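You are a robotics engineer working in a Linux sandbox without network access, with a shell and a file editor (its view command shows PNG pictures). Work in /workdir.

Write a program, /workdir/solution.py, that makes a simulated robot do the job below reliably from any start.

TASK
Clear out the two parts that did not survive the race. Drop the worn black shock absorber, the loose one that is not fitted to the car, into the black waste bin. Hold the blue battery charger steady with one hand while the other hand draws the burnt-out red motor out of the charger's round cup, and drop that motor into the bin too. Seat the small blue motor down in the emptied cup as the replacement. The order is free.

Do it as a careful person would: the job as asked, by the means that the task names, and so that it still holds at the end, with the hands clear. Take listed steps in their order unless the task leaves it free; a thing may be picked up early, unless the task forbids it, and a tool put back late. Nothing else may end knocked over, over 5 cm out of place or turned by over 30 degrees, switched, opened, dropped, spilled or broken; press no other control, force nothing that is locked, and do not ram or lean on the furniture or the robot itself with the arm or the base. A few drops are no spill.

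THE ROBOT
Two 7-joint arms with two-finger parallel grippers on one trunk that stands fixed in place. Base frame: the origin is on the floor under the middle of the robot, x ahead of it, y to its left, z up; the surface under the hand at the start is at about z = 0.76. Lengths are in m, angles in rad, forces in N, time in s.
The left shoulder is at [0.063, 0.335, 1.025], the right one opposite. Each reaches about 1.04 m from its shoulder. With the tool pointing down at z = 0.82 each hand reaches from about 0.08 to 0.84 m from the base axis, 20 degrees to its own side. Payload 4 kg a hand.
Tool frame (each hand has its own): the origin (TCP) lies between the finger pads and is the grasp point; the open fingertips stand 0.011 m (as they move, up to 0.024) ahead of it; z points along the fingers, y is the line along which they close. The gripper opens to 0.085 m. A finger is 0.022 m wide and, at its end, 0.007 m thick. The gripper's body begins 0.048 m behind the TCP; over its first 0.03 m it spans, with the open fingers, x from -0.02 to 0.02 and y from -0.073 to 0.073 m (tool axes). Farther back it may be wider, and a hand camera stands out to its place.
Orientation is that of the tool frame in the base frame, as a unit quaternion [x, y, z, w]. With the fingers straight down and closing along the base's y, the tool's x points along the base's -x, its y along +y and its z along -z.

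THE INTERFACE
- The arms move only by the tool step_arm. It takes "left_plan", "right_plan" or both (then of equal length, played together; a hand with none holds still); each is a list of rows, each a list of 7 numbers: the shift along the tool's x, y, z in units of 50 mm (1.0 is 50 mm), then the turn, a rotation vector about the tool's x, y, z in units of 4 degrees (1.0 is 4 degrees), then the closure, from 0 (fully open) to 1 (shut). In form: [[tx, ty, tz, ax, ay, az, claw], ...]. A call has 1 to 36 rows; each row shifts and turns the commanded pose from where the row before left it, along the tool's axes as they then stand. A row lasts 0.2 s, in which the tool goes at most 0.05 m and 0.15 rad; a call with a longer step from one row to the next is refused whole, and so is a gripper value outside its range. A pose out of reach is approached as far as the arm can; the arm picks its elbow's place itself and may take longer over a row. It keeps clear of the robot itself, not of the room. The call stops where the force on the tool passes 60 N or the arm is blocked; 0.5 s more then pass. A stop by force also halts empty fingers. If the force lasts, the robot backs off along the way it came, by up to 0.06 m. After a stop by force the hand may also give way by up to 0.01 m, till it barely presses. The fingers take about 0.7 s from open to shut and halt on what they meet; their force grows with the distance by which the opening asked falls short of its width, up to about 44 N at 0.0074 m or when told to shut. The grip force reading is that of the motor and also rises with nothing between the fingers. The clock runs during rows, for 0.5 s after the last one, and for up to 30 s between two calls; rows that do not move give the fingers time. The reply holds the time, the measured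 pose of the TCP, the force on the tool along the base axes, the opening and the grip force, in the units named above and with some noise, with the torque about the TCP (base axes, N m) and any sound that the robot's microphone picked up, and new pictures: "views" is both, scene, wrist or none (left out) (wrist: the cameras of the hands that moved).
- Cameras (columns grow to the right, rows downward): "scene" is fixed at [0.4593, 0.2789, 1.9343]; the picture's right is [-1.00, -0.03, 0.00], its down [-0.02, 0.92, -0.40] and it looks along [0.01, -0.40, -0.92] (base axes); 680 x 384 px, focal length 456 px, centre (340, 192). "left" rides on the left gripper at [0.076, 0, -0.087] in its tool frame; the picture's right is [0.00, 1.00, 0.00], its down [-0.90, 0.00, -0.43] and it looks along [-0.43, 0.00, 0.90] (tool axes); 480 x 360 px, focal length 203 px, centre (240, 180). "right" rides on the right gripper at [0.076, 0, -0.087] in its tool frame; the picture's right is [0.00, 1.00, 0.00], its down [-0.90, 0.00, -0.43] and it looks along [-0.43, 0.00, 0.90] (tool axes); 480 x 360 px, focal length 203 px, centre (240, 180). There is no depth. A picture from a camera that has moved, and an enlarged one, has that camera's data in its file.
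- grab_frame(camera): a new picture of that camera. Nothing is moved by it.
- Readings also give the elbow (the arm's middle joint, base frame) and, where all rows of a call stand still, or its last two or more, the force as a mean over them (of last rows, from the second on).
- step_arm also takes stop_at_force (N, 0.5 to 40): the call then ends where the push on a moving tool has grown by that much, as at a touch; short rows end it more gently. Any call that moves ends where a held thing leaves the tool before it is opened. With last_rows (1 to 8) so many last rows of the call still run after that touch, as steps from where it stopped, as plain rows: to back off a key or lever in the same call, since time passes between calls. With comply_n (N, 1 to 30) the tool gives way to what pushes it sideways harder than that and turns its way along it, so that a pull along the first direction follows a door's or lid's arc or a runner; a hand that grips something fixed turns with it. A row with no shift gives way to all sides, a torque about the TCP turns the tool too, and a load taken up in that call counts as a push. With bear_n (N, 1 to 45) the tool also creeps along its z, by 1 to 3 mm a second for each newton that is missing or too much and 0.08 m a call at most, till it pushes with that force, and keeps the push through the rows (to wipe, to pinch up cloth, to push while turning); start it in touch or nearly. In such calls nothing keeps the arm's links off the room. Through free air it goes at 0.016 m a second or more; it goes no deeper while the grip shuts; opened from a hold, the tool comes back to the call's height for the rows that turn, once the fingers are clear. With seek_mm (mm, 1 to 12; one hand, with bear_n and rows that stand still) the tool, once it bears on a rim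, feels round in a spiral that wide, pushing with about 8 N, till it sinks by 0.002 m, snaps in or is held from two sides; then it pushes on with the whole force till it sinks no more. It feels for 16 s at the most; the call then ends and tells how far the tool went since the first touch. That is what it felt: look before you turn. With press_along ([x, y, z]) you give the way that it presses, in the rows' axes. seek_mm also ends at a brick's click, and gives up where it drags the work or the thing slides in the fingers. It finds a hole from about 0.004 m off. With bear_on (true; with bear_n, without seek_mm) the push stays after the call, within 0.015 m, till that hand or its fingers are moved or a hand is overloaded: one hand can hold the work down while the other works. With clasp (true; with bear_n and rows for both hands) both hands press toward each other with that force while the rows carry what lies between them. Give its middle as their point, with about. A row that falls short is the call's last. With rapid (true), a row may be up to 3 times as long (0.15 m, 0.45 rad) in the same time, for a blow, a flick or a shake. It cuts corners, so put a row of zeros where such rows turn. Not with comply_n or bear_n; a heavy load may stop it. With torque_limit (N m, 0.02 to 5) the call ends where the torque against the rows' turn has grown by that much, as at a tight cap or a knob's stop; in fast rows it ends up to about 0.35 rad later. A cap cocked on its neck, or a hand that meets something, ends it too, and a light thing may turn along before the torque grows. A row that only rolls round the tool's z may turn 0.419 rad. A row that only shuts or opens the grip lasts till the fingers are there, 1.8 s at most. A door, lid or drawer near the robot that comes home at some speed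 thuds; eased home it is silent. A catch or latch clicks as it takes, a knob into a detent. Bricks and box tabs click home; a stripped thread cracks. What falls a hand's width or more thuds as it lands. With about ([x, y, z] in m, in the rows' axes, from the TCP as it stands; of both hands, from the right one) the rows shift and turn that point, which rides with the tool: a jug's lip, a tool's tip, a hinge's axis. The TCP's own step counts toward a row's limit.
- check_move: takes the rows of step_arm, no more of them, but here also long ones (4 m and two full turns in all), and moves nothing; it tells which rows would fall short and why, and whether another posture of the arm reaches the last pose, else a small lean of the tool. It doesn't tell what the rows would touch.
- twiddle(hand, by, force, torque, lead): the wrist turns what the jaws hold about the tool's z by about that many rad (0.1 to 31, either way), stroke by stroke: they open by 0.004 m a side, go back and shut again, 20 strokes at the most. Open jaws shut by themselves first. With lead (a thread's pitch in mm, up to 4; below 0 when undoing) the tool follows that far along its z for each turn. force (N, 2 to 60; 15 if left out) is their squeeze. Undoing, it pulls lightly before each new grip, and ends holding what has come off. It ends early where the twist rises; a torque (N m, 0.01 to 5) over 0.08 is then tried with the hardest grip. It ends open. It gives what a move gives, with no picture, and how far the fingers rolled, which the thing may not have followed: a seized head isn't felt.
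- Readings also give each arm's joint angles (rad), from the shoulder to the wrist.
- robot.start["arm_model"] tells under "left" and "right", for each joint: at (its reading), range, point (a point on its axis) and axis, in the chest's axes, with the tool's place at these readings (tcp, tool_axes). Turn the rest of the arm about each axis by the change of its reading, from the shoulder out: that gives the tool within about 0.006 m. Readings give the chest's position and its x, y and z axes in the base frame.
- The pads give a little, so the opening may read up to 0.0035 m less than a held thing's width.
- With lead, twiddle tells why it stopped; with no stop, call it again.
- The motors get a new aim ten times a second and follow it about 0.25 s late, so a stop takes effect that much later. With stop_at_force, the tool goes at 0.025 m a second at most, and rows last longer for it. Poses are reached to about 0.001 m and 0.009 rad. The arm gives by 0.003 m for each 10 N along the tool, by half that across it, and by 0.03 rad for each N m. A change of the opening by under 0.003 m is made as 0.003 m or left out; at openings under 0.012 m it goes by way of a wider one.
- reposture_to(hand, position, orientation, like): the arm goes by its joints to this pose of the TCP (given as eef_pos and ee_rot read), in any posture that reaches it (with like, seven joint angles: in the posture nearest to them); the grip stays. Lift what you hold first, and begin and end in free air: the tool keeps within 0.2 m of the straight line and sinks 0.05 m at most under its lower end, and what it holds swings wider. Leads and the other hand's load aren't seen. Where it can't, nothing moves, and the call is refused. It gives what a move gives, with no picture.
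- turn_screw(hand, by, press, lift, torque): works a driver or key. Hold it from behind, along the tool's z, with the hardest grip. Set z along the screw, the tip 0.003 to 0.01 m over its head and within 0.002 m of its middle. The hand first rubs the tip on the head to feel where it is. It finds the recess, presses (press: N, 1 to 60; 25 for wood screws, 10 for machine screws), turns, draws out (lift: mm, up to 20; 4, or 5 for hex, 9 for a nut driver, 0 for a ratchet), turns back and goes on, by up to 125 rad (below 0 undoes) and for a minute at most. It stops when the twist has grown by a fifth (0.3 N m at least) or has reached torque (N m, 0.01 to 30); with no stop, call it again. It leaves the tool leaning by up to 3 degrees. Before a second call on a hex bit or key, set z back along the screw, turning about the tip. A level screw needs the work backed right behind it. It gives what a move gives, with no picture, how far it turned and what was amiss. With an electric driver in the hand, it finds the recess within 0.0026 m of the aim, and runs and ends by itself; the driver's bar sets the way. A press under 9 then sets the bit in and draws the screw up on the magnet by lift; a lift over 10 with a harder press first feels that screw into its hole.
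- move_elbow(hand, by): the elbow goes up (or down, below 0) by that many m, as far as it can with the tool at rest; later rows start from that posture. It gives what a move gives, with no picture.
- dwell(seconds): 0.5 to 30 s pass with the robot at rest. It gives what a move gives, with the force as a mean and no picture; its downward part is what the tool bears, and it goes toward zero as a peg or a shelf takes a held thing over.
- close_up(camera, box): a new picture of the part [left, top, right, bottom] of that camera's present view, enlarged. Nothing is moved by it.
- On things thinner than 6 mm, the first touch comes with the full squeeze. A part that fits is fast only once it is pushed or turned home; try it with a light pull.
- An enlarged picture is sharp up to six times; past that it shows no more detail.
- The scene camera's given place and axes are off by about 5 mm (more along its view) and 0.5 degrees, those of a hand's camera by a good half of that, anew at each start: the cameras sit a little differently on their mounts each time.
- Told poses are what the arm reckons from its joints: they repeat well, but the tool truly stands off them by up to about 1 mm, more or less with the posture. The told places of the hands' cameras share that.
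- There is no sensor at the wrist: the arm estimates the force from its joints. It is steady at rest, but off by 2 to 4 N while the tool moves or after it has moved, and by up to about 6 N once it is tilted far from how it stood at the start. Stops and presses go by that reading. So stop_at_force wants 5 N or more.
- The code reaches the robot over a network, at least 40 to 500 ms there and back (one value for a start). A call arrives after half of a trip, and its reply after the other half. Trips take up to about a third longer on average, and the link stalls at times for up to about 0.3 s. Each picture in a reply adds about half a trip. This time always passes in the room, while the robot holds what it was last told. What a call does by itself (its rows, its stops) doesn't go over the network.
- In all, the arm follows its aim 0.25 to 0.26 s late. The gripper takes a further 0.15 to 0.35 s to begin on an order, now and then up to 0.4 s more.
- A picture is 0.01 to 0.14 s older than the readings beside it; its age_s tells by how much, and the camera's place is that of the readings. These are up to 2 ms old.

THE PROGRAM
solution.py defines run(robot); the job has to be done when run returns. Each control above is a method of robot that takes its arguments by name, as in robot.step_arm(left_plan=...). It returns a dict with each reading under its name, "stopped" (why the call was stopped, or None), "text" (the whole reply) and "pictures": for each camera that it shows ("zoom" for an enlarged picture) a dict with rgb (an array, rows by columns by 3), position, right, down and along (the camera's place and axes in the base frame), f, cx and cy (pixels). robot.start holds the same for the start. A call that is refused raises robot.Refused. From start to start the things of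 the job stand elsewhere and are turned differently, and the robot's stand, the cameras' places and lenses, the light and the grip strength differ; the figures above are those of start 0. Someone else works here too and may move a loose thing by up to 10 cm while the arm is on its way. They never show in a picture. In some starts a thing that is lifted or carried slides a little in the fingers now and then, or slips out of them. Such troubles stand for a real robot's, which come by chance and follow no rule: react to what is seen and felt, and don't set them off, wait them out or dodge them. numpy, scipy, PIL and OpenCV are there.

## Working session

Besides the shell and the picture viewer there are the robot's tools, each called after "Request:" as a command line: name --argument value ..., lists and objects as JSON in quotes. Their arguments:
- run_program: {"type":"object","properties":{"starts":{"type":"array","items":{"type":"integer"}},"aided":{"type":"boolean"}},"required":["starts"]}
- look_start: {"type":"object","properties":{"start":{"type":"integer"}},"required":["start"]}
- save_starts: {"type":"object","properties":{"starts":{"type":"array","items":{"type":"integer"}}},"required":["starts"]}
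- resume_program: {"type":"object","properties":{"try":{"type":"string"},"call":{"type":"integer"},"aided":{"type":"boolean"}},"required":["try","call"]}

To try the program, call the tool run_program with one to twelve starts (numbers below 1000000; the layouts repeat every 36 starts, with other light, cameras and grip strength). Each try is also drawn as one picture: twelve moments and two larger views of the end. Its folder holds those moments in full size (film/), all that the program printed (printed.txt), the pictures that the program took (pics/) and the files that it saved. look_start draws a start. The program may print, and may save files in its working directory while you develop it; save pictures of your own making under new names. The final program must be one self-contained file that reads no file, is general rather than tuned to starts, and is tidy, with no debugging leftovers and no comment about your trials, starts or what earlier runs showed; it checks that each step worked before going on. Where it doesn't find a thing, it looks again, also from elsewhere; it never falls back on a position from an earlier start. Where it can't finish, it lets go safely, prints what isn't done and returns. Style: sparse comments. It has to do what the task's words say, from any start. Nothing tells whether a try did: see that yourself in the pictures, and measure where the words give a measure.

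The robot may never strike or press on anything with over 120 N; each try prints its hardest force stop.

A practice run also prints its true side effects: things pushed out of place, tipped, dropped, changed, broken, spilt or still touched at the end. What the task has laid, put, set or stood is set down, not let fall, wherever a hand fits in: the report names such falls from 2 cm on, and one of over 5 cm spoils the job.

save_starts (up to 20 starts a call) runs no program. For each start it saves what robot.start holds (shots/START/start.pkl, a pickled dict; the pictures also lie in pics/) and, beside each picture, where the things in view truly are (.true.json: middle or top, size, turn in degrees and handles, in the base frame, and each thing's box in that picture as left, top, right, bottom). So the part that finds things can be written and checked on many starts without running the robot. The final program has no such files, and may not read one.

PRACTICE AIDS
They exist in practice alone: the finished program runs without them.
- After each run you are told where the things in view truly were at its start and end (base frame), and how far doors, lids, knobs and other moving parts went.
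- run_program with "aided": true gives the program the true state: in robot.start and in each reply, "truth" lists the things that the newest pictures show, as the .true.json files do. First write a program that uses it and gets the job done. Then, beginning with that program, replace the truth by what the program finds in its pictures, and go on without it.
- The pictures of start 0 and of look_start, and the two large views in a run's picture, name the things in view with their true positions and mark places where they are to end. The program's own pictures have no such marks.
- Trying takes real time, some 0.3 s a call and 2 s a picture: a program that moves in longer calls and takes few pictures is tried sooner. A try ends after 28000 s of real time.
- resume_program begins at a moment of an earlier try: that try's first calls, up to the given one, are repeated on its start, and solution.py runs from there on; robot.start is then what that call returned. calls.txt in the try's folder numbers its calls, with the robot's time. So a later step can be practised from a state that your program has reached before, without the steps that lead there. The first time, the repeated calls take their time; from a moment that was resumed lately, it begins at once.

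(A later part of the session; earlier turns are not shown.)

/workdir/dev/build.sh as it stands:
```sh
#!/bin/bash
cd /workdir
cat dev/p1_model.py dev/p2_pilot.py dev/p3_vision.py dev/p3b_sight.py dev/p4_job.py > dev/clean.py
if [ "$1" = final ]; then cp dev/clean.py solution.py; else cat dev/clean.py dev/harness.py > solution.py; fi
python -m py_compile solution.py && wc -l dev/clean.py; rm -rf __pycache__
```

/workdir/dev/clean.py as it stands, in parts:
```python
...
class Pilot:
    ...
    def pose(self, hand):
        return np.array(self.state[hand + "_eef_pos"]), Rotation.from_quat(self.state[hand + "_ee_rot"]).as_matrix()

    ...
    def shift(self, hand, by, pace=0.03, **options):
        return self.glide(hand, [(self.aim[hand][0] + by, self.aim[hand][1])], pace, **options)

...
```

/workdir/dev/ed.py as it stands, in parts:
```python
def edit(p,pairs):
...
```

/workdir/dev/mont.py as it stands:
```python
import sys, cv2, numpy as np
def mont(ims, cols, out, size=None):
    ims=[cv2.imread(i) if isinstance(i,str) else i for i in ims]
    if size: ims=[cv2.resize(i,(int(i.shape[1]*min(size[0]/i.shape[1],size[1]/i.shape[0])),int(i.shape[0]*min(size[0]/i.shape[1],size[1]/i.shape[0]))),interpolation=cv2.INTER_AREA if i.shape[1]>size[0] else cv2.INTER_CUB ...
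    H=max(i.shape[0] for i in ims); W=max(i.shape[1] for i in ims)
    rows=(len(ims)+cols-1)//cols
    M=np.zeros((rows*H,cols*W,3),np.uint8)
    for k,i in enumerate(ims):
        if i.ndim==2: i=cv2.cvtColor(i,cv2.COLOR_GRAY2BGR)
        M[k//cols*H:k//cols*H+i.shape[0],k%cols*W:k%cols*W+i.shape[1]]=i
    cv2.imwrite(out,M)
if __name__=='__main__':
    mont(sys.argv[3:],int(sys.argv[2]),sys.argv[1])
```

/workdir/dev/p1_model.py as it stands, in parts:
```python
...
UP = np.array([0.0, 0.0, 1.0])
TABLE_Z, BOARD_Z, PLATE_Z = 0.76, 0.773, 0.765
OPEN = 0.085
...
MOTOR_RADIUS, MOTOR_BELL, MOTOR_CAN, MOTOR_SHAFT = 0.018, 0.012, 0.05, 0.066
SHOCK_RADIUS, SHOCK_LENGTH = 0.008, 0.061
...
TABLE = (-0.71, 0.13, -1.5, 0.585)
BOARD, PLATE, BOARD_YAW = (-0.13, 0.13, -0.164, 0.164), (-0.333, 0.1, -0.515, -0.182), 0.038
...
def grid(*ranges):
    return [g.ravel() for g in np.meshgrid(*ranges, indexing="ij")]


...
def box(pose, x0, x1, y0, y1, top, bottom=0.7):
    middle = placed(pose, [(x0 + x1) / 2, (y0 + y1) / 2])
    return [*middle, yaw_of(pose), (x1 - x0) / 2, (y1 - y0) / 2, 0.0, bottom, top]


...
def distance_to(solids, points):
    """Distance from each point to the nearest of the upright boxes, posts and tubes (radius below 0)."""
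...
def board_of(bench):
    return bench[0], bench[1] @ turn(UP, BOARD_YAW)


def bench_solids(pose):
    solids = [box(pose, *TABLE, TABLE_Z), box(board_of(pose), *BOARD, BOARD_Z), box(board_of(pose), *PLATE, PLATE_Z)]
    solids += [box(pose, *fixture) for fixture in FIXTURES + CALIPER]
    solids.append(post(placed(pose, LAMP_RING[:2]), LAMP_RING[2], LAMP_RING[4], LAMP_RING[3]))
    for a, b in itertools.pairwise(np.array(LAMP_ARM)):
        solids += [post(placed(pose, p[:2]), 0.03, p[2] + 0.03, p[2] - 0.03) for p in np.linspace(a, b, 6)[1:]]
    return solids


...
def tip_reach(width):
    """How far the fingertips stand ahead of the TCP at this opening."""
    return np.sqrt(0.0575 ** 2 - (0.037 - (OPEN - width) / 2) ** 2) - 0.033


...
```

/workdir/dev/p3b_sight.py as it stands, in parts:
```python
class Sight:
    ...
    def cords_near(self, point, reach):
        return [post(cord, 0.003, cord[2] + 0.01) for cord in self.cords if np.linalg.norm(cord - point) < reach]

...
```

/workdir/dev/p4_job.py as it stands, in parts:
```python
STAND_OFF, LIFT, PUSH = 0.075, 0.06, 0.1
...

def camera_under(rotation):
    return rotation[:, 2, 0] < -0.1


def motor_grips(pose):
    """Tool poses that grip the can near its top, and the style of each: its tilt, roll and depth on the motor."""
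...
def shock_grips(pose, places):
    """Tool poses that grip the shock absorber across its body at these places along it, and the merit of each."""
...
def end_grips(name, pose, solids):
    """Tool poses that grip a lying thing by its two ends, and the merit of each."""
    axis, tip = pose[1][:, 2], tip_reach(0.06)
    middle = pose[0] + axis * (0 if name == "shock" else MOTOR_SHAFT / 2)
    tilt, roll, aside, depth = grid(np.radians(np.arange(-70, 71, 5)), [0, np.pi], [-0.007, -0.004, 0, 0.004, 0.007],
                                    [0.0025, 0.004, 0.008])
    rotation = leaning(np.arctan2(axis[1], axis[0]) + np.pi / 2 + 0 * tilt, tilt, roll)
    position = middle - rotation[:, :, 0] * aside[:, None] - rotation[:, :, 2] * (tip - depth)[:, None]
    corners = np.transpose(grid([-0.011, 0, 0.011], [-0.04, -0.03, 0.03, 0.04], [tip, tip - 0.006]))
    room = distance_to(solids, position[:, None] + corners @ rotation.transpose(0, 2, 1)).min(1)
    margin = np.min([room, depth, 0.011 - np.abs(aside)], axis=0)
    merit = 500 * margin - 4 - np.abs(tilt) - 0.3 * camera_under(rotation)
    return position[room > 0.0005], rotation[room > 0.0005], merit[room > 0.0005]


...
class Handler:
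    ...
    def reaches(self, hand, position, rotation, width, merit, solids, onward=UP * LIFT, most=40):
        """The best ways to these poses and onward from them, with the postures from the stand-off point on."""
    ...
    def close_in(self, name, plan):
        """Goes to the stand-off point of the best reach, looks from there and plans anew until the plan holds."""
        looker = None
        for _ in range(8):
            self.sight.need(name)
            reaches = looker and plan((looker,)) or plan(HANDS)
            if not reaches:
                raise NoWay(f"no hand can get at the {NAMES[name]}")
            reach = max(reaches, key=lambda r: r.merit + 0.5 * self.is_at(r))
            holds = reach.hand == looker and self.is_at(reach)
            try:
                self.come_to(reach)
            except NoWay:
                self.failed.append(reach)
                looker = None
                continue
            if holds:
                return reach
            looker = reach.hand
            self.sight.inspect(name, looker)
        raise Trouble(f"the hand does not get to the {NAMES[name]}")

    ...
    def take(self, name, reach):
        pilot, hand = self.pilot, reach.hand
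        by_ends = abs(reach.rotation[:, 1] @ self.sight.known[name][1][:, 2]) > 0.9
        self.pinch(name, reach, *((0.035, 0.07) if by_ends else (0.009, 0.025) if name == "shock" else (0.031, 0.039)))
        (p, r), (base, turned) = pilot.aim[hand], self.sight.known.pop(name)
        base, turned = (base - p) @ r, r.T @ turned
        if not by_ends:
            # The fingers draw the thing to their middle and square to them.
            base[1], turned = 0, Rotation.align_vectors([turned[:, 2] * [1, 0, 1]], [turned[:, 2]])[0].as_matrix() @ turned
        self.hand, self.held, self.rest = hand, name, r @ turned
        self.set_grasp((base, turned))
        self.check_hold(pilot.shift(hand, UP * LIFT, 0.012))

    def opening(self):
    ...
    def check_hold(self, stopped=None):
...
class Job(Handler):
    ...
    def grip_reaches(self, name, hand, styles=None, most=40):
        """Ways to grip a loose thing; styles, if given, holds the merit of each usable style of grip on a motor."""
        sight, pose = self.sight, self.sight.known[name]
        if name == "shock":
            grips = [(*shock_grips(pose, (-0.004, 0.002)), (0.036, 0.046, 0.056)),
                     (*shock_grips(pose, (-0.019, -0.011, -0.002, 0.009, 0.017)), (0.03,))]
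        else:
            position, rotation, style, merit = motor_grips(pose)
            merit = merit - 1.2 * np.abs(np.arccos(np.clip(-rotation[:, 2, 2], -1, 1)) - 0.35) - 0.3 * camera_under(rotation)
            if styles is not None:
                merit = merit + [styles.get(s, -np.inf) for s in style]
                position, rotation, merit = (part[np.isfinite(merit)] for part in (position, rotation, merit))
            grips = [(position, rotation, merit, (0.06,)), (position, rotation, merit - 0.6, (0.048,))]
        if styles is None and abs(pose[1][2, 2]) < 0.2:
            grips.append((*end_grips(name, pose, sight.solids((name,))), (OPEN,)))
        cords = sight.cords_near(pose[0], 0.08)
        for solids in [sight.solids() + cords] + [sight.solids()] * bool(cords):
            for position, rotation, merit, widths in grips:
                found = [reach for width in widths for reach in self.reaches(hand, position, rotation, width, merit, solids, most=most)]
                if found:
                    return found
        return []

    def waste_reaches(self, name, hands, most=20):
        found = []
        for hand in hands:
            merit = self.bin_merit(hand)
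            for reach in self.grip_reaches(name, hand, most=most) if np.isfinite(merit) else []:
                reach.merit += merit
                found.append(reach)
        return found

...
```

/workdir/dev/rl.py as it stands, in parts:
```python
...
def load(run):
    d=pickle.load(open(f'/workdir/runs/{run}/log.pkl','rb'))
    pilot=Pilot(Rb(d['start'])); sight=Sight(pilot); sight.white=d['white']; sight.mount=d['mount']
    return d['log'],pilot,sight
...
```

View /workdir/v/a.png

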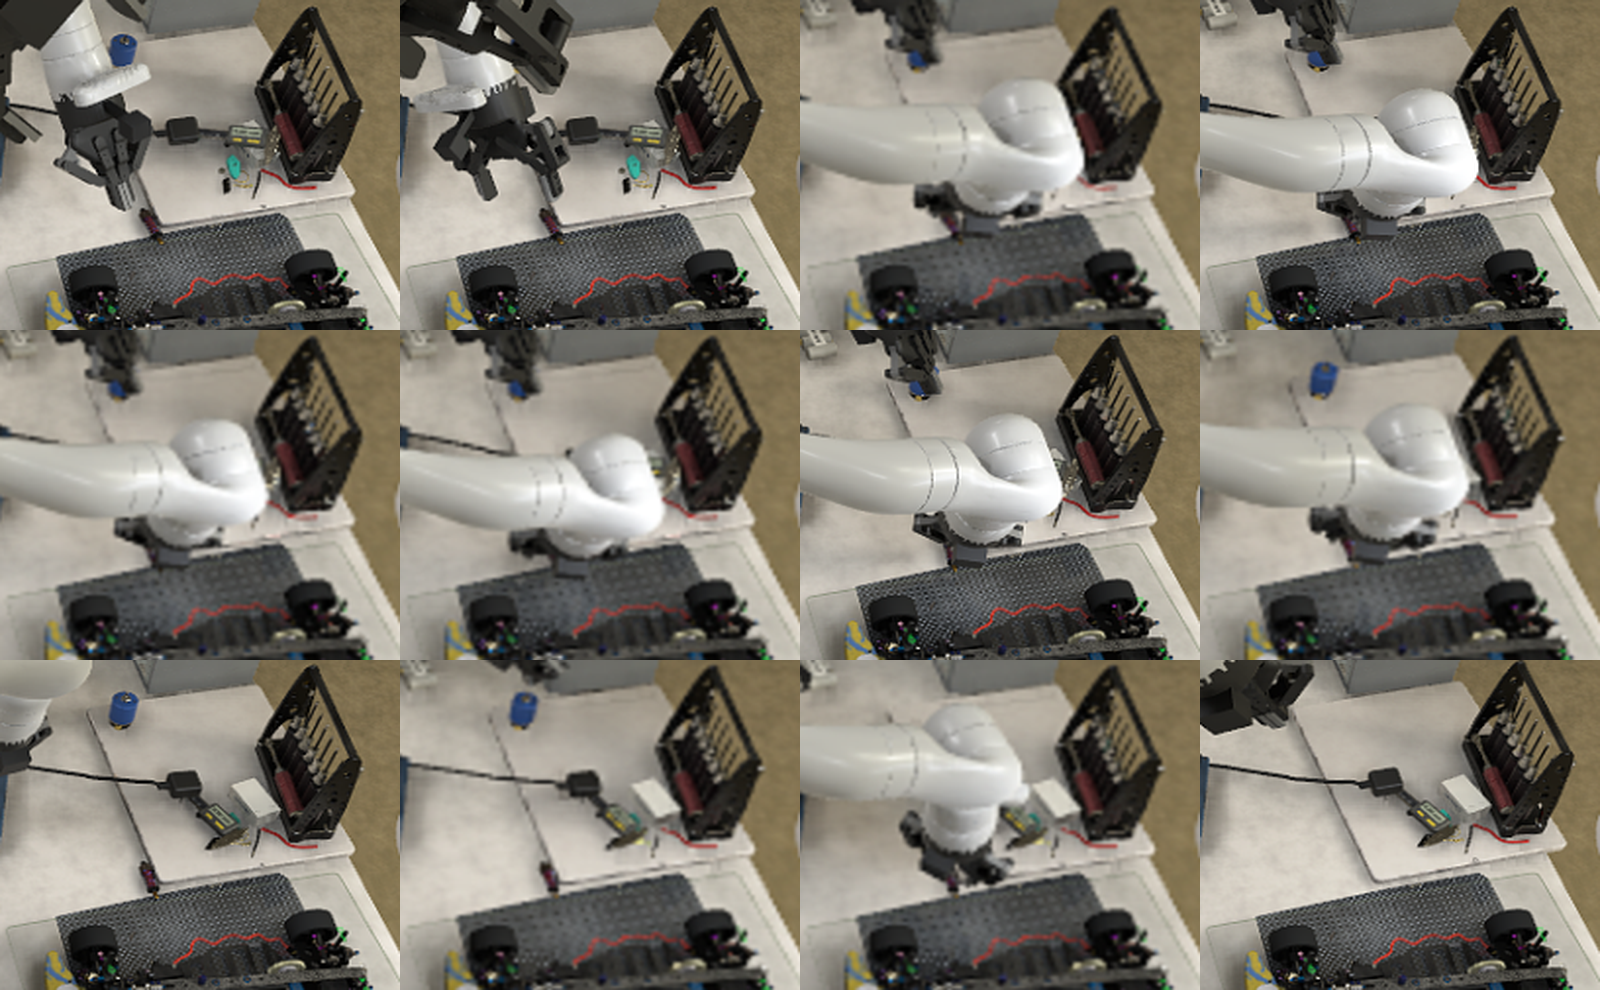

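```bash
cd /workdir; python - <<'E'
import pickle, numpy as np, cv2
L=pickle.load(open('runs/023_start31/log.pkl','rb'))['log']
out=[]
for e in L:
    if e['zoom'] or e['n']>50: continue
    p=e['pic']; pos=np.array(p['position']); R=np.array([p['right'],p['down'],p['along']])
    xs,ys=np.meshgrid(np.linspace(0.12,-0.12,200)+0.0, np.linspace(0.98,0.74,200))
    P=np.stack([ys,xs,0*xs+0.79],-1)
    c=(P-pos)@R.T
    u=(p['cx']+p['f']*c[...,0]/c[...,2]).astype(np.float32); v=(p['cy']+p['f']*c[...,1]/c[...,2]).astype(np.float32)
    im=cv2.remap(np.ascontiguousarray(p['rgb']),u,v,cv2.INTER_LINEAR)
    cv2.putText(im,f"{e['n']} {e['cam']} {e['state']['t']:.0f}",(2,12),0,0.45,(255,0,0),1)
    out.append(im)
while len(out)%8: out.append(0*out[0])
cv2.imwrite('v/a.png',np.vstack([np.hstack(out[i:i+8]) for i in range(0,len(out),8)])[...,::-1])
E
```

```text
(no output)
```

View /workdir/v/a.png

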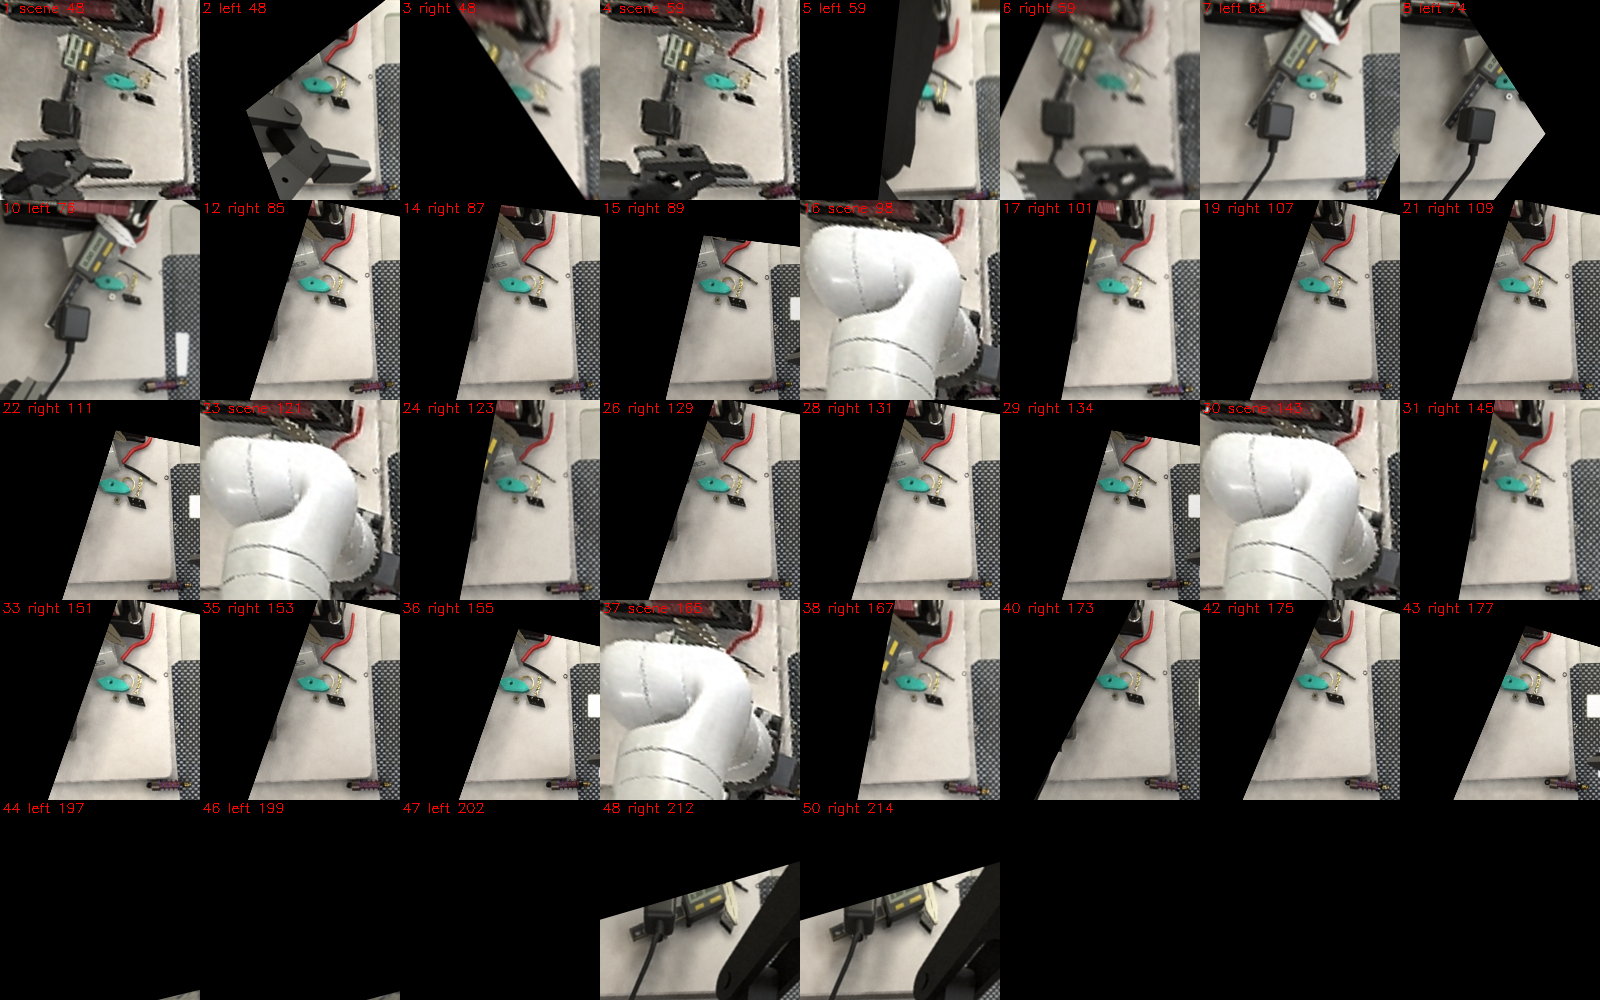

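```bash
cd /workdir; awk '$2>170 && $2<213' runs/023_start31/calls.txt | tr '\n' ';'; cat > solution.py <<'E'
def run(robot):
    print(robot.start["t"], robot.start["right_width"], robot.start["right_force"], robot.start["right_eef_pos"])
    robot.dwell(seconds=1)
E
```

```text
121 170.6 s step_arm;122 172.2 s reposture_to;123 173.0 s step_arm;124 173.1 s grab_frame;125 173.2 s close_up;126 175.3 s step_arm;127 175.3 s grab_frame;128 177.4 s step_arm;129 177.5 s grab_frame;130 179.8 s step_arm;131 181.4 s step_arm;132 183.5 s step_arm;133 185.1 s step_arm;134 189.6 s step_arm;135 195.8 s reposture_to;136 196.6 s step_arm;137 196.7 s grab_frame;138 196.9 s close_up;139 199.3 s step_arm;140 199.4 s grab_frame;141 201.5 s step_arm;142 201.6 s grab_frame;143 203.9 s step_arm;144 205.3 s step_arm;145 206.7 s step_arm;146 208.8 s step_arm;147 210.7 s reposture_to;148 211.5 s step_arm;149 211.6 s grab_frame;150 211.8 s close_up;
```

Request:
resume_program --try "023_start31" --call 133

```text
start 31: the program ran to its end; ended at 187 s after 1 calls; force stops 0; side effects: caliper was pushed out of place; connector was pushed out of place; picture: runs/025_start31/film.png
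truly, at the start (base frame, m): shock absorber middle [0.834, -0.078, 0.781], turned -90.0 degrees; waste bin middle [0.324, -0.195, 0.895], turned 140.0 degrees; battery charger middle [0.519, 0.089, 0.79], turned -16.0 degrees; electric motor middle [0.566, 0.053, 0.829], turned -16.0 degrees; electric motor middle [0.792, 0.198, 0.8], turned 63.0 degrees; charger motor cup top [0.566, 0.053, 0.802], turned -16.0 degrees; charger mode dial middle [0.461, 0.049, 0.81], turned to 0.0 degrees (shut 0.0, open 120.0)
truly, at the end (base frame, m): shock absorber middle [0.756, -0.08, 0.768], turned -98.0 degrees; waste bin middle [0.324, -0.195, 0.895], turned 140.0 degrees; battery charger middle [0.519, 0.089, 0.79], turned -16.0 degrees; electric motor middle [0.795, 0.203, 0.8], turned 63.0 degrees; front right car wheel middle [0.656, -0.177, 0.793], turned to -0.0 degrees (shut 0.0, open 360.0); right steering hub middle [0.659, -0.193, 0.792], turned to -0.0 degrees (shut -18.0, open 18.0); servo lead middle [0.815, -0.19, 0.769]; small retaining clip middle [0.837, -0.098, 0.761], turned -90.0 degrees; body clip middle [0.656, -0.226, 0.829], turned -90.0 degrees; aerial nut middle [0.753, -0.258, 0.823], turned -90.0 degrees; front suspension arm middle [0.651, -0.212, 0.782], turned to -0.0 degrees (shut 0.0, open 6.0); wire connector middle [0.85, -0.04, 0.776], turned -124.0 degrees; model car chassis middle [0.765, -0.254, 0.817], turned -90.0 degrees; charger plug middle [0.833, 0.047, 0.795], turned -92.0 degrees; wheel hex spacer middle [0.869, -0.017, 0.776], turned -91.0 degrees; digital caliper middle [0.849, 0.009, 0.782], turned -131.0 degrees
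truly, parts that move: charger mode dial turns from 0 (shut) to 120 (open) degrees: 0 at the start, 0 to 0 on the way, 0 at the end; front right car wheel turns from 0 (shut) to 360 (open) degrees: -0 at the start, -0 to -0 on the way, -0 at the end; right steering hub turns from -18 (shut) to 18 (open) degrees: -0 at the start, -0 to -0 on the way, -0 at the end; front suspension arm turns from 0 (shut) to 6 (open) degrees: -0 at the start, -0 to -0 on the way, -0 at the end; lower washers drawer slides from 0 (shut) to 125 (open) mm: 0 at the start, 0 to 0 on the way, 0 at the end; upper washers drawer slides from 0 (shut) to 125 (open) mm: 0 at the start, 0 to 0 on the way, 0 at the end; upper bearings drawer slides from 0 (shut) to 125 (open) mm: 0 at the start, 0 to 0 on the way, 0 at the end; lower bearings drawer slides from 0 (shut) to 125 (open) mm: 0 at the start, 0 to 0 on the way, 0 at the end
185.1 0.0561 [0.1, -0.9, -1.5] [0.7449, -0.1182, 0.859]
```

```bash
cd /workdir/dev; cat > /tmp/e1.py <<'E'
from ed import edit
edit('p1_model.py',[("""    solids = [box(pose, *TABLE, TABLE_Z), box(board_of(pose), *BOARD, BOARD_Z), box(board_of(pose), *PLATE, PLATE_Z)]
""","""    board = np.add(BOARD, [-0.002, 0.002, -0.002, 0.002])
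    solids = [box(pose, *TABLE, TABLE_Z), box(board_of(pose), *board, BOARD_Z), box(board_of(pose), *PLATE, PLATE_Z)]
""")])
edit('p4_job.py',[("""def camera_under(rotation):""","""def closing_room(position, rotation, widest, narrowest, solids):
    \"\"\"How near the fingertips come to the solids while they close.\"\"\"
    width, x, side, y, back = grid(np.linspace(widest, narrowest, 4), [-0.011, 0, 0.011], [-1, 1], [0, 0.007], [0, 0.006])
    corners = np.c_[x, side * (width / 2 + y), tip_reach(width) - back]
    near = [solid for solid in solids if distance_to([solid], position[:1]).min(initial=1) < 0.15]
    return distance_to(near, position[:, None] + corners @ rotation.transpose(0, 2, 1)).min(1)


def camera_under(rotation):"""),
("""    corners = np.transpose(grid([-0.011, 0, 0.011], [-0.04, -0.03, 0.03, 0.04], [tip, tip - 0.006]))
    room = distance_to(solids, position[:, None] + corners @ rotation.transpose(0, 2, 1)).min(1)
    margin = np.min([room, depth, 0.011 - np.abs(aside)], axis=0)
    merit = 500 * margin - 4 - np.abs(tilt) - 0.3 * camera_under(rotation)
    return position[room > 0.0005], rotation[room > 0.0005], merit[room > 0.0005]
""","""    margin = np.min([closing_room(position, rotation, OPEN, 0.06, solids), depth, 0.011 - np.abs(aside)], axis=0)
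    return position, rotation, 500 * margin - 4 - np.abs(tilt) - 0.3 * camera_under(rotation)
"""),
("""        self.check_hold(pilot.shift(hand, UP * LIFT, 0.012))
""","""        self.failed.append(reach)
        self.check_hold(pilot.shift(hand, UP * LIFT, 0.012))
        self.failed.pop()
"""),
(("""        if name == "shock":
            grips = [(*shock""","""    def waste_reaches"""),'''        others = sight.solids((name,))
        if name == "shock":
            grips = [(*shock_grips(pose, (-0.004, 0.002)), (0.036, 0.046, 0.056), 2 * SHOCK_RADIUS),
                     (*shock_grips(pose, (-0.019, -0.011, -0.002, 0.009, 0.017)), (0.03,), 2 * SHOCK_RADIUS)]
        else:
            position, rotation, style, merit = motor_grips(pose)
            merit = merit - 1.2 * np.abs(np.arccos(np.clip(-rotation[:, 2, 2], -1, 1)) - 0.35) - 0.3 * camera_under(rotation)
            if styles is not None:
                merit = merit + [styles.get(s, -np.inf) for s in style]
            grips = [(position, rotation, merit - loss, (width,), 2 * MOTOR_RADIUS) for width, loss in ((0.06, 0), (0.048, 0.6))]
        if styles is None and abs(pose[1][2, 2]) < 0.2:
            grips.append((*end_grips(name, pose, others), (OPEN,), 0.06))
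        cords = sight.cords_near(pose[0], 0.08)
        for solids in [sight.solids() + cords] + [sight.solids()] * bool(cords):
            for position, rotation, merit, widths, shut in grips:
                found = []
                for width in widths:
                    free = np.isfinite(merit) & (closing_room(position, rotation, width, shut, others) > 0)
                    found += self.reaches(hand, position[free], rotation[free], width, merit[free], solids, most=most)
                if found:
                    return found
        return []

''')])
E
cat ed.py; PYTHONPATH=. python /tmp/e1.py; grep -n "def grip_reaches" -A32 p4_job.py; ./build.sh; cat q9.py | head -40; cat allfake.sh
```

```text
def edit(p,pairs):
    p='/workdir/dev/'+p; s=open(p).read()
    for a,b in pairs:
        if isinstance(a,tuple):
            i=s.index(a[0]); j=s.index(a[1],i) if a[1] else len(s); s=s[:i]+b+s[j:]
        else:
            assert s.count(a)==1,(s.count(a),a); s=s.replace(a,b)
    open(p,'w').write(s)
372:    def grip_reaches(self, name, hand, styles=None, most=40):
373-        """Ways to grip a loose thing; styles, if given, holds the merit of each usable style of grip on a motor."""
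374-        sight, pose = self.sight, self.sight.known[name]
375-        others = sight.solids((name,))
376-        if name == "shock":
377-            grips = [(*shock_grips(pose, (-0.004, 0.002)), (0.036, 0.046, 0.056), 2 * SHOCK_RADIUS),
378-                     (*shock_grips(pose, (-0.019, -0.011, -0.002, 0.009, 0.017)), (0.03,), 2 * SHOCK_RADIUS)]
379-        else:
380-            position, rotation, style, merit = motor_grips(pose)
381-            merit = merit - 1.2 * np.abs(np.arccos(np.clip(-rotation[:, 2, 2], -1, 1)) - 0.35) - 0.3 * camera_under(rotation)
382-            if styles is not None:
383-                merit = merit + [styles.get(s, -np.inf) for s in style]
384-            grips = [(position, rotation, merit - loss, (width,), 2 * MOTOR_RADIUS) for width, loss in ((0.06, 0), (0.048, 0.6))]
385-        if styles is None and abs(pose[1][2, 2]) < 0.2:
386-            grips.append((*end_grips(name, pose, others), (OPEN,), 0.06))
387-        cords = sight.cords_near(pose[0], 0.08)
388-        for solids in [sight.solids() + cords] + [sight.solids()] * bool(cords):
389-            for position, rotation, merit, widths, shut in grips:
390-                found = []
391-                for width in widths:
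392-                    free = np.isfinite(merit) & (closing_room(position, rotation, width, shut, others) > 0)
393-                    found += self.reaches(hand, position[free], rotation[free], width, merit[free], solids, most=most)
394-                if found:
395-                    return found
396-        return []
397-
398-    def waste_reaches(self, name, hands, most=20):
399-        found = []
400-        for hand in hands:
401-            merit = self.bin_merit(hand)
402-            for reach in self.grip_reaches(name, hand, most=most) if np.isfinite(merit) else []:
403-                reach.merit += merit
404-                found.append(reach)
1829 dev/clean.py
import sys,re,glob,time; A=sys.argv[1:]; sys.argv=sys.argv[:1]
exec(open('/workdir/dev/rl.py').read().split("if __name__")[0])
def rim_near(self, point):
    ring = heading(np.arange(90) * np.pi / 45)
    light, centre = np.log(self.colour.max(2) + 0.04), np.r_[point[:2], BIN_TOP]
    for step, count in ((0.005, 26), (0.001, 5)):
        steps = np.arange(-count, count + 1) * step
        centres = centre + np.transpose(grid(steps, steps, [0.0]))
        inner, outer = (self.project(centres[:, None] + ring * (BIN_RADIUS + side)) for side in (-0.008, 0.006))
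        shown = sample(self.free, inner) * sample(self.free, outer)
        contrast = (shown * (np.tanh((sample(light, outer) - sample(light, inner)) / 0.7) - 0.3)).mean(1) / 0.7
        if step==0.005: c0=contrast; cs=centres
        k = np.argmax(contrast); centre = centres[k]
    second=c0[np.linalg.norm(cs-centre,axis=1)>0.025].max()
    return contrast[k], shown[k].mean(), centre, second
for run in sorted(glob.glob('/workdir/runs/01[678]*')):
    run=run.split('/')[-1]; L,pilot,sight=load(run); T=None; out=[]
    for l in L:
        for t in l['truth'] or []:
            if t['name']=='waste bin' and 'centre' in t: T=np.array(t['centre'])
        if l['zoom'] or T is None: continue
        held=l['held'][1] in('shock','red')
        if not(held or l['n']==1): continue
        _,v=at(L,pilot,sight,l['n']); s,sh,c,sec=rim_near(v,T+[0.03,-0.04,0])
        e=np.linalg.norm((c-T)[:2])*1000
        out.append(f"{l['cam'][0]}{l['n']}:{s:.2f}/{sec:.2f}/{sh:.2f} {e:.0f}{'!' if e>12 else ''}")
    print(run[-2:],' | '.join(out))
export OMP_NUM_THREADS=1 OPENBLAS_NUM_THREADS=1; cd /workdir; python3 dev/fake.py $(seq 0 17) > /tmp/f1.txt 2>&1 & python3 dev/fake.py $(seq 18 35) > /tmp/f2.txt 2>&1; wait; cat /tmp/f1.txt /tmp/f2.txt
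```

```bash
cd /workdir; wc -l dev/fake.py; sed -n 1,200p dev/fake.py | cut -c1-200 | tail -45
```

```text
56 dev/fake.py
        s.cmd={h:[v[0] for v in s.A[h].forward(s.q[h])[:2]] for h in HANDS}; s.calls=0; s.minroom=9
    def reply(s,stopped=None):
        d={'stopped':stopped,'text':'','t':s.calls}; s.calls+=1
        for h in HANDS:
            p,r,_,_=s.A[h].forward(s.q[h])
            d.update({h+'_eef_pos':p[0],h+'_ee_rot':Rotation.from_matrix(r[0]).as_quat(),h+'_joint angles':s.q[h],h+'_width':s.w[h],h+'_force':[0,0,0]})
        return d
    def step_arm(s,left_plan=None,right_plan=None,**k):
        h='left' if left_plan else 'right'; plan=left_plan or right_plan
        for i,row in enumerate(plan):
            assert np.linalg.norm(row[:3])<=1.0 and np.radians(4*np.linalg.norm(row[3:6]))<=0.15, row
            p,r=s.cmd[h]; p=p+r@np.array(row[:3])*0.05; r=r@Rotation.from_rotvec(np.radians(4*np.array(row[3:6]))).as_matrix(); s.cmd[h]=[p,r]
            q,ok=s.A[h].inverse(s.q[h][None],p[None],r[None],4); s.q[h]=q[0]
            if not ok[0]: print('      SHORT',h,q[0].round(2))
            s.w[h]=0.085*(1-row[6])
            if row[6]==1: s.w[h]=s.thick
        return s.reply()
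    def reposture_to(s,hand,position,orientation,like):
        s.q[hand]=np.array(like); s.cmd[hand]=[np.array(position),Rotation.from_quat(orientation).as_matrix()]
        return s.reply()
class Sight:
    def __init__(s,pilot):
        n=pilot.robot.n; T=truth_of(n); c=T['battery charger']; s.pilot=pilot
        s.known={'bench':bench_of(n),'bin':np.array(T['waste bin']['centre'][:2]),'charger':np.r_[c['centre'][:2],np.radians(c['yaw'])],
          'red':(np.array(T['red']['centre'])-UP*0.027,UP),'blue':(np.array(T['blue']['centre'])-UP*0.027,UP),
          'shock':(np.array(T['shock absorber']['centre']),heading(np.radians(T['shock absorber']['yaw'])))}
        s.seated=False
    def inspect(s,name,hand):
        s.pilot.robot.thick={'charger':0.004 if 'red' in s.known else 0.036,'red':0.036,'blue':0.036,'shock':0.016}.get(name,s.pilot.robot.__dict__.get('thick'))
        if name=='blue' and s.seated: s.known['blue']=(np.r_[placed(s.known['charger'],CUP),DECK_Z],UP)
    def in_hand(s,hand,b,a): s.seated=True; return b,a
def desc(r):
    z=r.rotation[:,2]
    return f"{r.hand[0]} az{np.degrees(np.arctan2(z[1],z[0])):.0f} t{np.degrees(np.arccos(min(1,-z[2]))):.0f}{'v' if r.rotation[2,0]<-0.05 else ''} w{r.width*1000:.0f} m{r.merit:.1f}"
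if __name__=='__main__':
    import builtins
    for n in (map(int,sys.argv[1:]) if len(sys.argv)>1 else range(36)):
        t=time.time(); job=Job(Fake(n)); out=[]
        gi=job.go_in
        job.go_in=lambda r:(out.append(desc(r)),gi(r))
        print=lambda *a:None if a[0]=='seat' else builtins.print(*a)
        for step in (job.clear_red,job.seat_blue,job.clear_shock):
            try: step()
            except Trouble as e: out.append(f'!!{step.__name__}: {e}'); job.let_go('left'); job.let_go('right')
        print(n,' | '.join(out),f'calls {job.pilot.robot.calls} {time.time()-t:.0f}s')
```

Request:
resume_program --try "018_start31" --call 29 --aided true

```text
start 31: the program ran to its end; ended at 209 s after 98 calls; force stops 0; side effects: none; picture: runs/026_start31/film.png
truly, at the start (base frame, m): shock absorber middle [0.834, -0.078, 0.781], turned -90.0 degrees; waste bin middle [0.324, -0.195, 0.895], turned 140.0 degrees; battery charger middle [0.519, 0.089, 0.79], turned -16.0 degrees; electric motor middle [0.566, 0.053, 0.829], turned -16.0 degrees; electric motor middle [0.792, 0.198, 0.8], turned 63.0 degrees; charger motor cup top [0.566, 0.053, 0.802], turned -16.0 degrees; charger mode dial middle [0.461, 0.049, 0.81], turned to 0.0 degrees (shut 0.0, open 120.0)
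truly, at the end (base frame, m): shock absorber middle [0.357, -0.194, 0.772], turned -85.0 degrees; waste bin middle [0.324, -0.196, 0.895], turned 140.0 degrees; battery charger middle [0.519, 0.089, 0.79], turned -16.0 degrees; electric motor middle [0.287, -0.233, 0.782], turned -31.0 degrees; electric motor middle [0.565, 0.054, 0.829], turned 74.0 degrees; charger motor cup top [0.566, 0.053, 0.802], turned -16.0 degrees; motor shaft middle [0.565, 0.054, 0.836], turned to 0.0 degrees (shut 0.0, open 360.0); front right car wheel middle [0.656, -0.177, 0.793], turned to -0.0 degrees (shut 0.0, open 360.0); right steering hub middle [0.659, -0.193, 0.792], turned to -0.0 degrees (shut -18.0, open 18.0); charger start key middle [0.509, 0.035, 0.802], slid to -0.0 (shut 0.0, open 0.002); charger mode dial middle [0.461, 0.049, 0.81], turned to 0.0 degrees (shut 0.0, open 120.0); battery charger cord middle [0.694, 0.096, 0.789]; front suspension arm middle [0.651, -0.212, 0.782], turned to -0.0 degrees (shut 0.0, open 6.0); upper washers drawer middle [0.93, 0.319, 1.008], slid to 0.0 (shut 0.0, open 0.125); front suspension arm middle [0.645, -0.291, 0.782], turned to -0.0 degrees (shut 0.0, open 6.0)
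truly, parts that move: charger mode dial turns from 0 (shut) to 120 (open) degrees: 0 at the start, 0 to 0 on the way, 0 at the end; front right car wheel turns from 0 (shut) to 360 (open) degrees: -0 at the start, -0 to -0 on the way, -0 at the end; right steering hub turns from -18 (shut) to 18 (open) degrees: -0 at the start, -0 to -0 on the way, -0 at the end; front suspension arm turns from 0 (shut) to 6 (open) degrees: -0 at the start, -0 to -0 on the way, -0 at the end; lower washers drawer slides from 0 (shut) to 125 (open) mm: 0 at the start, 0 to 0 on the way, 0 at the end; upper washers drawer slides from 0 (shut) to 125 (open) mm: 0 at the start, 0 to 0 on the way, 0 at the end; upper bearings drawer slides from 0 (shut) to 125 (open) mm: 0 at the start, 0 to 0 on the way, 0 at the end; lower bearings drawer slides from 0 (shut) to 125 (open) mm: 0 at the start, 0 to 0 on the way, 0 at the end
Done: the shock absorber and the red motor are in the bin, and the blue motor is in the cup.
```

```bash
cd /workdir; sed -n 14,45p runs/026_start31/dbg.txt | cut -c1-170
```

```text
= red pic9 [0.571 0.056 0.829] ax[0.00 0.00 1.00] err[5.1 2.8 0.0] true yaw-16 tilt0
discard shock t=74
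 search shock t=74
  look_down_on [0.842 0.030 0.793] t=74
   -> left
  = shock pic11 [0.755 -0.089 0.768] ax[0.13 -0.99 0.00] err[-1.0 1.9 0.0] true yaw-76 tilt36
  lumps 22 [0.816 0.024 0.795] [0.960 0.248 0.795] cords 83
 pick_up shock t=77
  close_in shock t=77
   come_to l [0.756 -0.094 0.791] az-83 t40 w30 m-1.3 t=77
   = shock pic13 [0.757 -0.090 0.768] ax[0.17 -0.98 0.00] err[0.6 0.6 0.0] true yaw-76 tilt36
   come_to l [0.758 -0.096 0.792] az-80 t35 w30 m-1.0 t=85
  pinch l [0.758 -0.096 0.792] az-80 t35 w30 m-1.0 t=88
   -> width 0.0161
 throw_away  t=95
  carry  t=95
   -> [0.320 -0.195 1.100] tilt 0
  = bin pic17 [0.325 -0.196 0.760] yaw0 err[1.0 -1.0] true yaw140 tilt0
  lower_into_bin  t=103
   -> [0.325 -0.196 0.970]
  # step_arm 106.3 ['heard: thud']
discard red t=110
 draw_red  t=110
  close_in charger t=110
   come_to l [0.466 0.153 0.827] az-107 t5v w22 m6.0 t=110
   = charger pic19 [0.519 0.086 0.800] yaw-16 err[0.0 -3.2] true yaw-16 tilt0
   come_to l [0.460 0.145 0.827] az-106 t5v w22 m6.3 t=123
  pinch l [0.460 0.145 0.827] az-106 t5v w22 m6.3 t=126
   -> width 0.0040
  close_in red t=133
   come_to r [0.566 0.046 0.851] az100 t20 w60 m1.4 t=133
   = red pic23 [0.566 0.052 0.827] ax[0.00 0.00 1.00] err[0.2 -0.5 -2.0] true yaw-16 tilt0
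```

Request:
run_program --starts '[15]' --aided true

```text
start 15: the program ran to its end; ended at 288 s after 150 calls; force stops 0; side effects: none; picture: runs/027_start15/film.png
truly, at the start (base frame, m): shock absorber middle [0.783, -0.101, 0.769], turned 3.0 degrees; waste bin middle [0.408, -0.281, 0.895], turned 65.0 degrees; battery charger middle [0.508, 0.066, 0.79], turned -38.0 degrees; electric motor middle [0.537, 0.014, 0.829], turned -38.0 degrees; electric motor middle [0.919, 0.164, 0.8], turned -56.0 degrees; charger motor cup top [0.537, 0.014, 0.802], turned -38.0 degrees; charger mode dial middle [0.439, 0.052, 0.81], turned to 0.0 degrees (shut 0.0, open 120.0); charger start key middle [0.478, 0.02, 0.802], slid to -0.0 (shut 0.0, open 0.002)
truly, at the end (base frame, m): shock absorber middle [0.352, -0.257, 0.772], turned 139.0 degrees; waste bin middle [0.406, -0.282, 0.895], turned 65.0 degrees; battery charger middle [0.508, 0.066, 0.79], turned -38.0 degrees; electric motor middle [0.537, 0.015, 0.829], turned -66.0 degrees; charger motor cup top [0.537, 0.015, 0.802], turned -38.0 degrees; spray bottle trigger middle [0.835, -0.522, 0.985], turned to -0.0 degrees (shut 0.0, open 20.0); oil bottle cap middle [0.755, -0.53, 0.863], turned -90.0 degrees; measuring cup middle [0.67, -0.525, 0.79], turned -90.0 degrees; charger mode dial middle [0.439, 0.052, 0.81], turned to 0.0 degrees (shut 0.0, open 120.0); shock oil bottle middle [0.755, -0.53, 0.814], turned -90.0 degrees; battery pack middle [0.575, -0.56, 0.771], turned -87.0 degrees; battery charger cord middle [0.701, 0.066, 0.789]; battery pack middle [0.505, -0.57, 0.771], turned -94.0 degrees; body clip middle [0.652, -0.283, 0.829], turned -90.0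 degrees; spray bottle middle [0.872, -0.522, 0.895], turned 0.0 degrees
truly, parts that move: charger mode dial turns from 0 (shut) to 120 (open) degrees: 0 at the start, 0 to 0 on the way, 0 at the end; charger start key slides from 0 (shut) to 2 (open) mm: -0 at the start, -0 to -0 on the way, -0 at the end; motor shaft turns from 0 (shut) to 360 (open) degrees: -0 at the start, -0.1 to -0 on the way, -0 at the end; front right car wheel turns from 0 (shut) to 360 (open) degrees: -0 at the start, -0 to -0 on the way, 0 at the end; right steering hub turns from -18 (shut) to 18 (open) degrees: -0 at the start, -0 to -0 on the way, -0 at the end; front suspension arm turns from 0 (shut) to 6 (open) degrees: -0 at the start, -0 to -0 on the way, -0 at the end; front left car wheel turns from 0 (shut) to 360 (open) degrees: -0 at the start, -0 to -0 on the way, 0 at the end; front suspension arm turns from 0 (shut) to 6 (open) degrees: -0 at the start, -0 to -0 on the way, -0 at the end
Done: the shock absorber and the red motor are in the bin, and the blue motor is in the cup.
```

```bash
cd /workdir; sed -n 1,45p runs/027_start15/dbg.txt | cut -c1-170
```

```text
orient  t=0
 -> bench [0.892 0.072 0.760] 0 [0.410 -0.280 0.760] yaw0 err[2.0 1.0] true yaw65 tilt0 [0.510 0.067 0.800] yaw-37 err[2.0 1.0] true yaw-38 tilt0
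search blue t=0
 look_down_on [0.842 0.022 0.793] t=0
  -> left
 = blue pic5 [0.919 0.165 0.800] ax[0.00 0.00 1.00] err[-0.2 1.1 0.0] true yaw-56 tilt0
 = shock pic5 [0.782 -0.101 0.768] ax[1.00 0.01 0.00] err[-0.7 -0.3 -1.0] true yaw3 tilt55
 lumps 5 [0.824 0.052 0.795] [0.840 0.060 0.795] cords 37
= red pic5 [0.541 0.016 0.829] ax[0.00 0.00 1.00] err[3.6 2.3 0.0] true yaw-38 tilt0
discard shock t=12
 pick_up shock t=12
  close_in shock t=12
   come_to r [0.755 -0.101 0.792] az0 t25 w30 m-1.0 t=12
   = shock pic7 [0.784 -0.100 0.768] ax[1.00 -0.03 0.00] err[1.2 1.3 -1.0] true yaw3 tilt55
   lumps 4 [0.828 0.048 0.795] [0.840 0.060 0.795] cords 45
   come_to r [0.758 -0.102 0.792] az23 t25 w30 m-1.6 t=26
   = shock pic9 [0.783 -0.100 0.768] ax[1.00 -0.02 0.00] err[-0.1 1.2 -1.0] true yaw3 tilt55
   come_to r [0.756 -0.103 0.792] az24 t25 w30 m-1.5 t=32
  pinch r [0.756 -0.103 0.792] az24 t25 w30 m-1.5 t=35
   !! Trouble the grip missed the shock absorber
discard red t=46
 draw_red  t=46
  close_in charger t=46
   come_to l [0.475 0.143 0.827] az-127 t5v w22 m6.2 t=46
   = charger pic13 [0.507 0.064 0.800] yaw-38 err[-1.1 -2.2] true yaw-38 tilt0
   come_to l [0.474 0.140 0.827] az-128 t5v w22 m6.5 t=59
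  pinch l [0.474 0.140 0.827] az-128 t5v w22 m6.5 t=63
   -> width 0.0042
  close_in red t=71
   come_to r [0.534 0.010 0.851] az40 t20 w60 m1.5 t=71
   = red pic17 [0.537 0.016 0.827] ax[0.00 0.00 1.00] err[0.0 0.6 -2.0] true yaw-38 tilt0
   come_to r [0.534 0.013 0.849] az40 t20 w60 m1.6 t=78
  pinch r [0.534 0.013 0.849] az40 t20 w60 m1.6 t=81
   -> width 0.0353
 throw_away  t=93
  carry  t=93
   -> [0.410 -0.280 1.100] tilt 0
  = bin pic21 [0.409 -0.279 0.760] yaw0 err[1.0 2.0] true yaw65 tilt0
  lower_into_bin  t=100
   -> [0.399 -0.299 0.850]
seat_blue  t=111
 pick_up blue t=111
  close_in blue t=111
   come_to l [0.914 0.166 0.821] az-10 t30 w60 m2.1 t=111
   = blue pic23 [0.919 0.165 0.800] ax[0.00 0.00 1.00] err[0.1 0.9 0.0] true yaw-56 tilt0
```

```bash
cd /workdir; sed -n 45,200p runs/027_start15/dbg.txt | grep -A60 "^discard shock" | cut -c1-170; python dev/rl.py 027_start15 9 11
```

```text
discard shock t=155
 pick_up shock t=155
  close_in shock t=155
   come_to r [0.750 -0.099 0.791] az-1 t45 w30 m-2.0 t=155
    park left t=159
   = shock pic33 [0.788 -0.102 0.768] ax[1.00 0.01 0.00] err[0.1 1.4 0.0] true yaw7 tilt36
   !! NoWay no hand can get at the shock absorber
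  push_out  t=171
   close_in shock t=171
    !! NoWay no hand can get at the shock absorber
forget shock pic33
discard shock t=171
 search shock t=171
  look_down_on [0.788 -0.102 0.793] t=171
   park right t=178
   -> left
  = shock pic36 [0.787 -0.101 0.768] ax[1.00 0.01 0.00] err[-1.0 1.5 0.0] true yaw7 tilt36
  lumps 7 [0.824 0.048 0.795] [0.840 0.072 0.795] cords 88
 pick_up shock t=190
  close_in shock t=190
   come_to r [0.762 -0.107 0.792] az41 t25 w30 m-4.8 t=190
    park left t=190
   = shock pic38 [0.787 -0.101 0.768] ax[1.00 0.01 0.00] err[-0.8 1.7 0.0] true yaw7 tilt36
   come_to r [0.762 -0.107 0.792] az41 t25 w30 m-4.6 t=203
  pinch r [0.762 -0.107 0.792] az41 t25 w30 m-4.6 t=206
   !! Trouble the grip missed the shock absorber
discard shock t=217
 pick_up shock t=217
  close_in shock t=217
   come_to r [0.762 -0.107 0.792] az41 t25 w30 m-6.6 t=217
   = shock pic42 [0.791 -0.099 0.768] ax[1.00 -0.01 0.00] err[-0.9 0.9 0.0] true yaw6 tilt36
   !! NoWay no hand can get at the shock absorber
  push_out  t=218
   close_in shock t=218
    come_to r [0.829 -0.102 0.793] az2 t30v w0 m0.5 t=218
    = shock pic44 [0.785 -0.101 0.776] ax[1.00 -0.02 -0.07] err[-7.2 -0.7 7.9] true yaw6 tilt36
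    come_to r [0.825 -0.103 0.793] az2 t25v w0 m0.6 t=232
   = shock pic46 [0.726 -0.106 0.768] ax[1.00 0.09 -0.00] err[0.4 -0.7 0.0] true yaw12 tilt36
  close_in shock t=246
   come_to r [0.721 -0.106 0.791] az0 t5v w36 m-0.6 t=246
   = shock pic48 [0.726 -0.106 0.768] ax[0.99 0.10 0.00] err[0.1 -0.5 0.0] true yaw12 tilt36
   come_to r [0.720 -0.106 0.791] az1 t5v w36 m-0.5 t=255
  pinch r [0.720 -0.106 0.791] az1 t5v w36 m-0.5 t=258
   -> width 0.0160
 throw_away  t=268
  carry  t=268
   -> [0.409 -0.279 1.100] tilt 0
  = bin pic52 [0.404 -0.281 0.760] yaw0 err[-2.0 1.0] true yaw65 tilt0
  lower_into_bin  t=275
   -> [0.414 -0.291 0.950]
  # step_arm 280.1 ['heard: thud']
park right t=285
end t 287.8 cpu 52
```

View /workdir/v/rl.png

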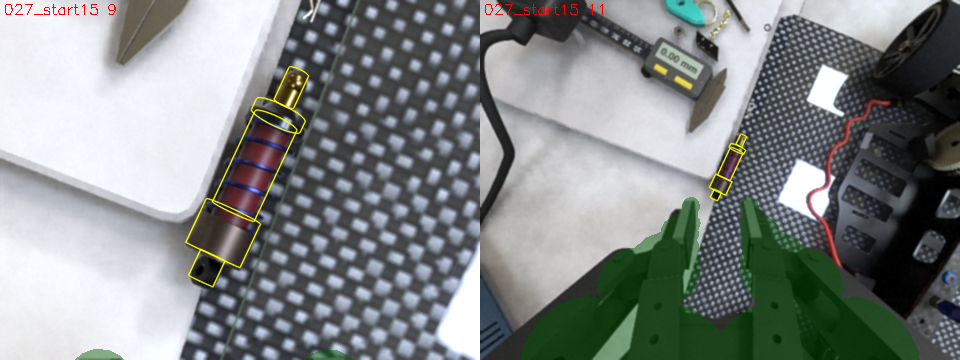

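```bash
cd /workdir; cat dev/rl.py | head -50
```

```text
"""Replay helper: rebuild views from a run's log."""
import sys,pickle,glob; sys.path.insert(0,'/workdir/dev')
from mont import mont
exec(open('/workdir/dev/clean.py').read())
class Rb:
    def __init__(s,st): s.start=st
def load(run):
    d=pickle.load(open(f'/workdir/runs/{run}/log.pkl','rb'))
    pilot=Pilot(Rb(d['start'])); sight=Sight(pilot); sight.white=d['white']; sight.mount=d['mount']
    return d['log'],pilot,sight
def at(L,pilot,sight,n,load=True):
    l=[l for l in L if l['n']==n][0]; pilot.state=l['state']; pilot.load=dict(l['load']); sight.known=dict(l['known'])
    for h in HANDS: pilot.aim[h]=pilot.pose(h)
    return l,sight.view(l['cam'],l['pic'],load)
def show(v,items=(),k=1):
    im=np.clip(v.colour[:,:,::-1]*200,0,255); im=(im*(0.55+0.45*v.free[...,None])+(1-v.free[...,None])*[0,40,0]).astype(np.uint8)
    im=cv2.resize(im,None,fx=k,fy=k,interpolation=cv2.INTER_CUBIC)
    for n,pose in items:
        for _,_,poly in v.outlines(n,pose): cv2.polylines(im,[np.round(np.clip((poly+.5)*k-.5,-1e4,1e4)*16).astype(np.int32)],True,(0,255,255),1,cv2.LINE_AA,4)
    return im
if __name__=='__main__':
    ims=[]
    for a in sys.argv[1:]:
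        if '_' in a: L,pilot,sight=load(a+'/..' if False else a); tag=a; continue
        l,v=at(L,pilot,sight,int(a))
        im=show(v,[(n,p) for n,p in l['known'].items() if n in(('red','blue','shock','bin') if 'B' in sys.argv[0:1]+[__import__('os').environ.get('B','')] else ('red','blue','shock'))]); cv2.putText(im,f'{tag} {a}',(3,14),0,0.5,(0,0,255),1); ims.append(cv2.resize(im,(480,360)))
    while len(ims)%3 and len(ims)>3: ims.append(ims[0]*0)
    cv2.imwrite('/workdir/v/rl.png',np.vstack([np.hstack(ims[i:i+3]) for i in range(0,len(ims),3)]))
```

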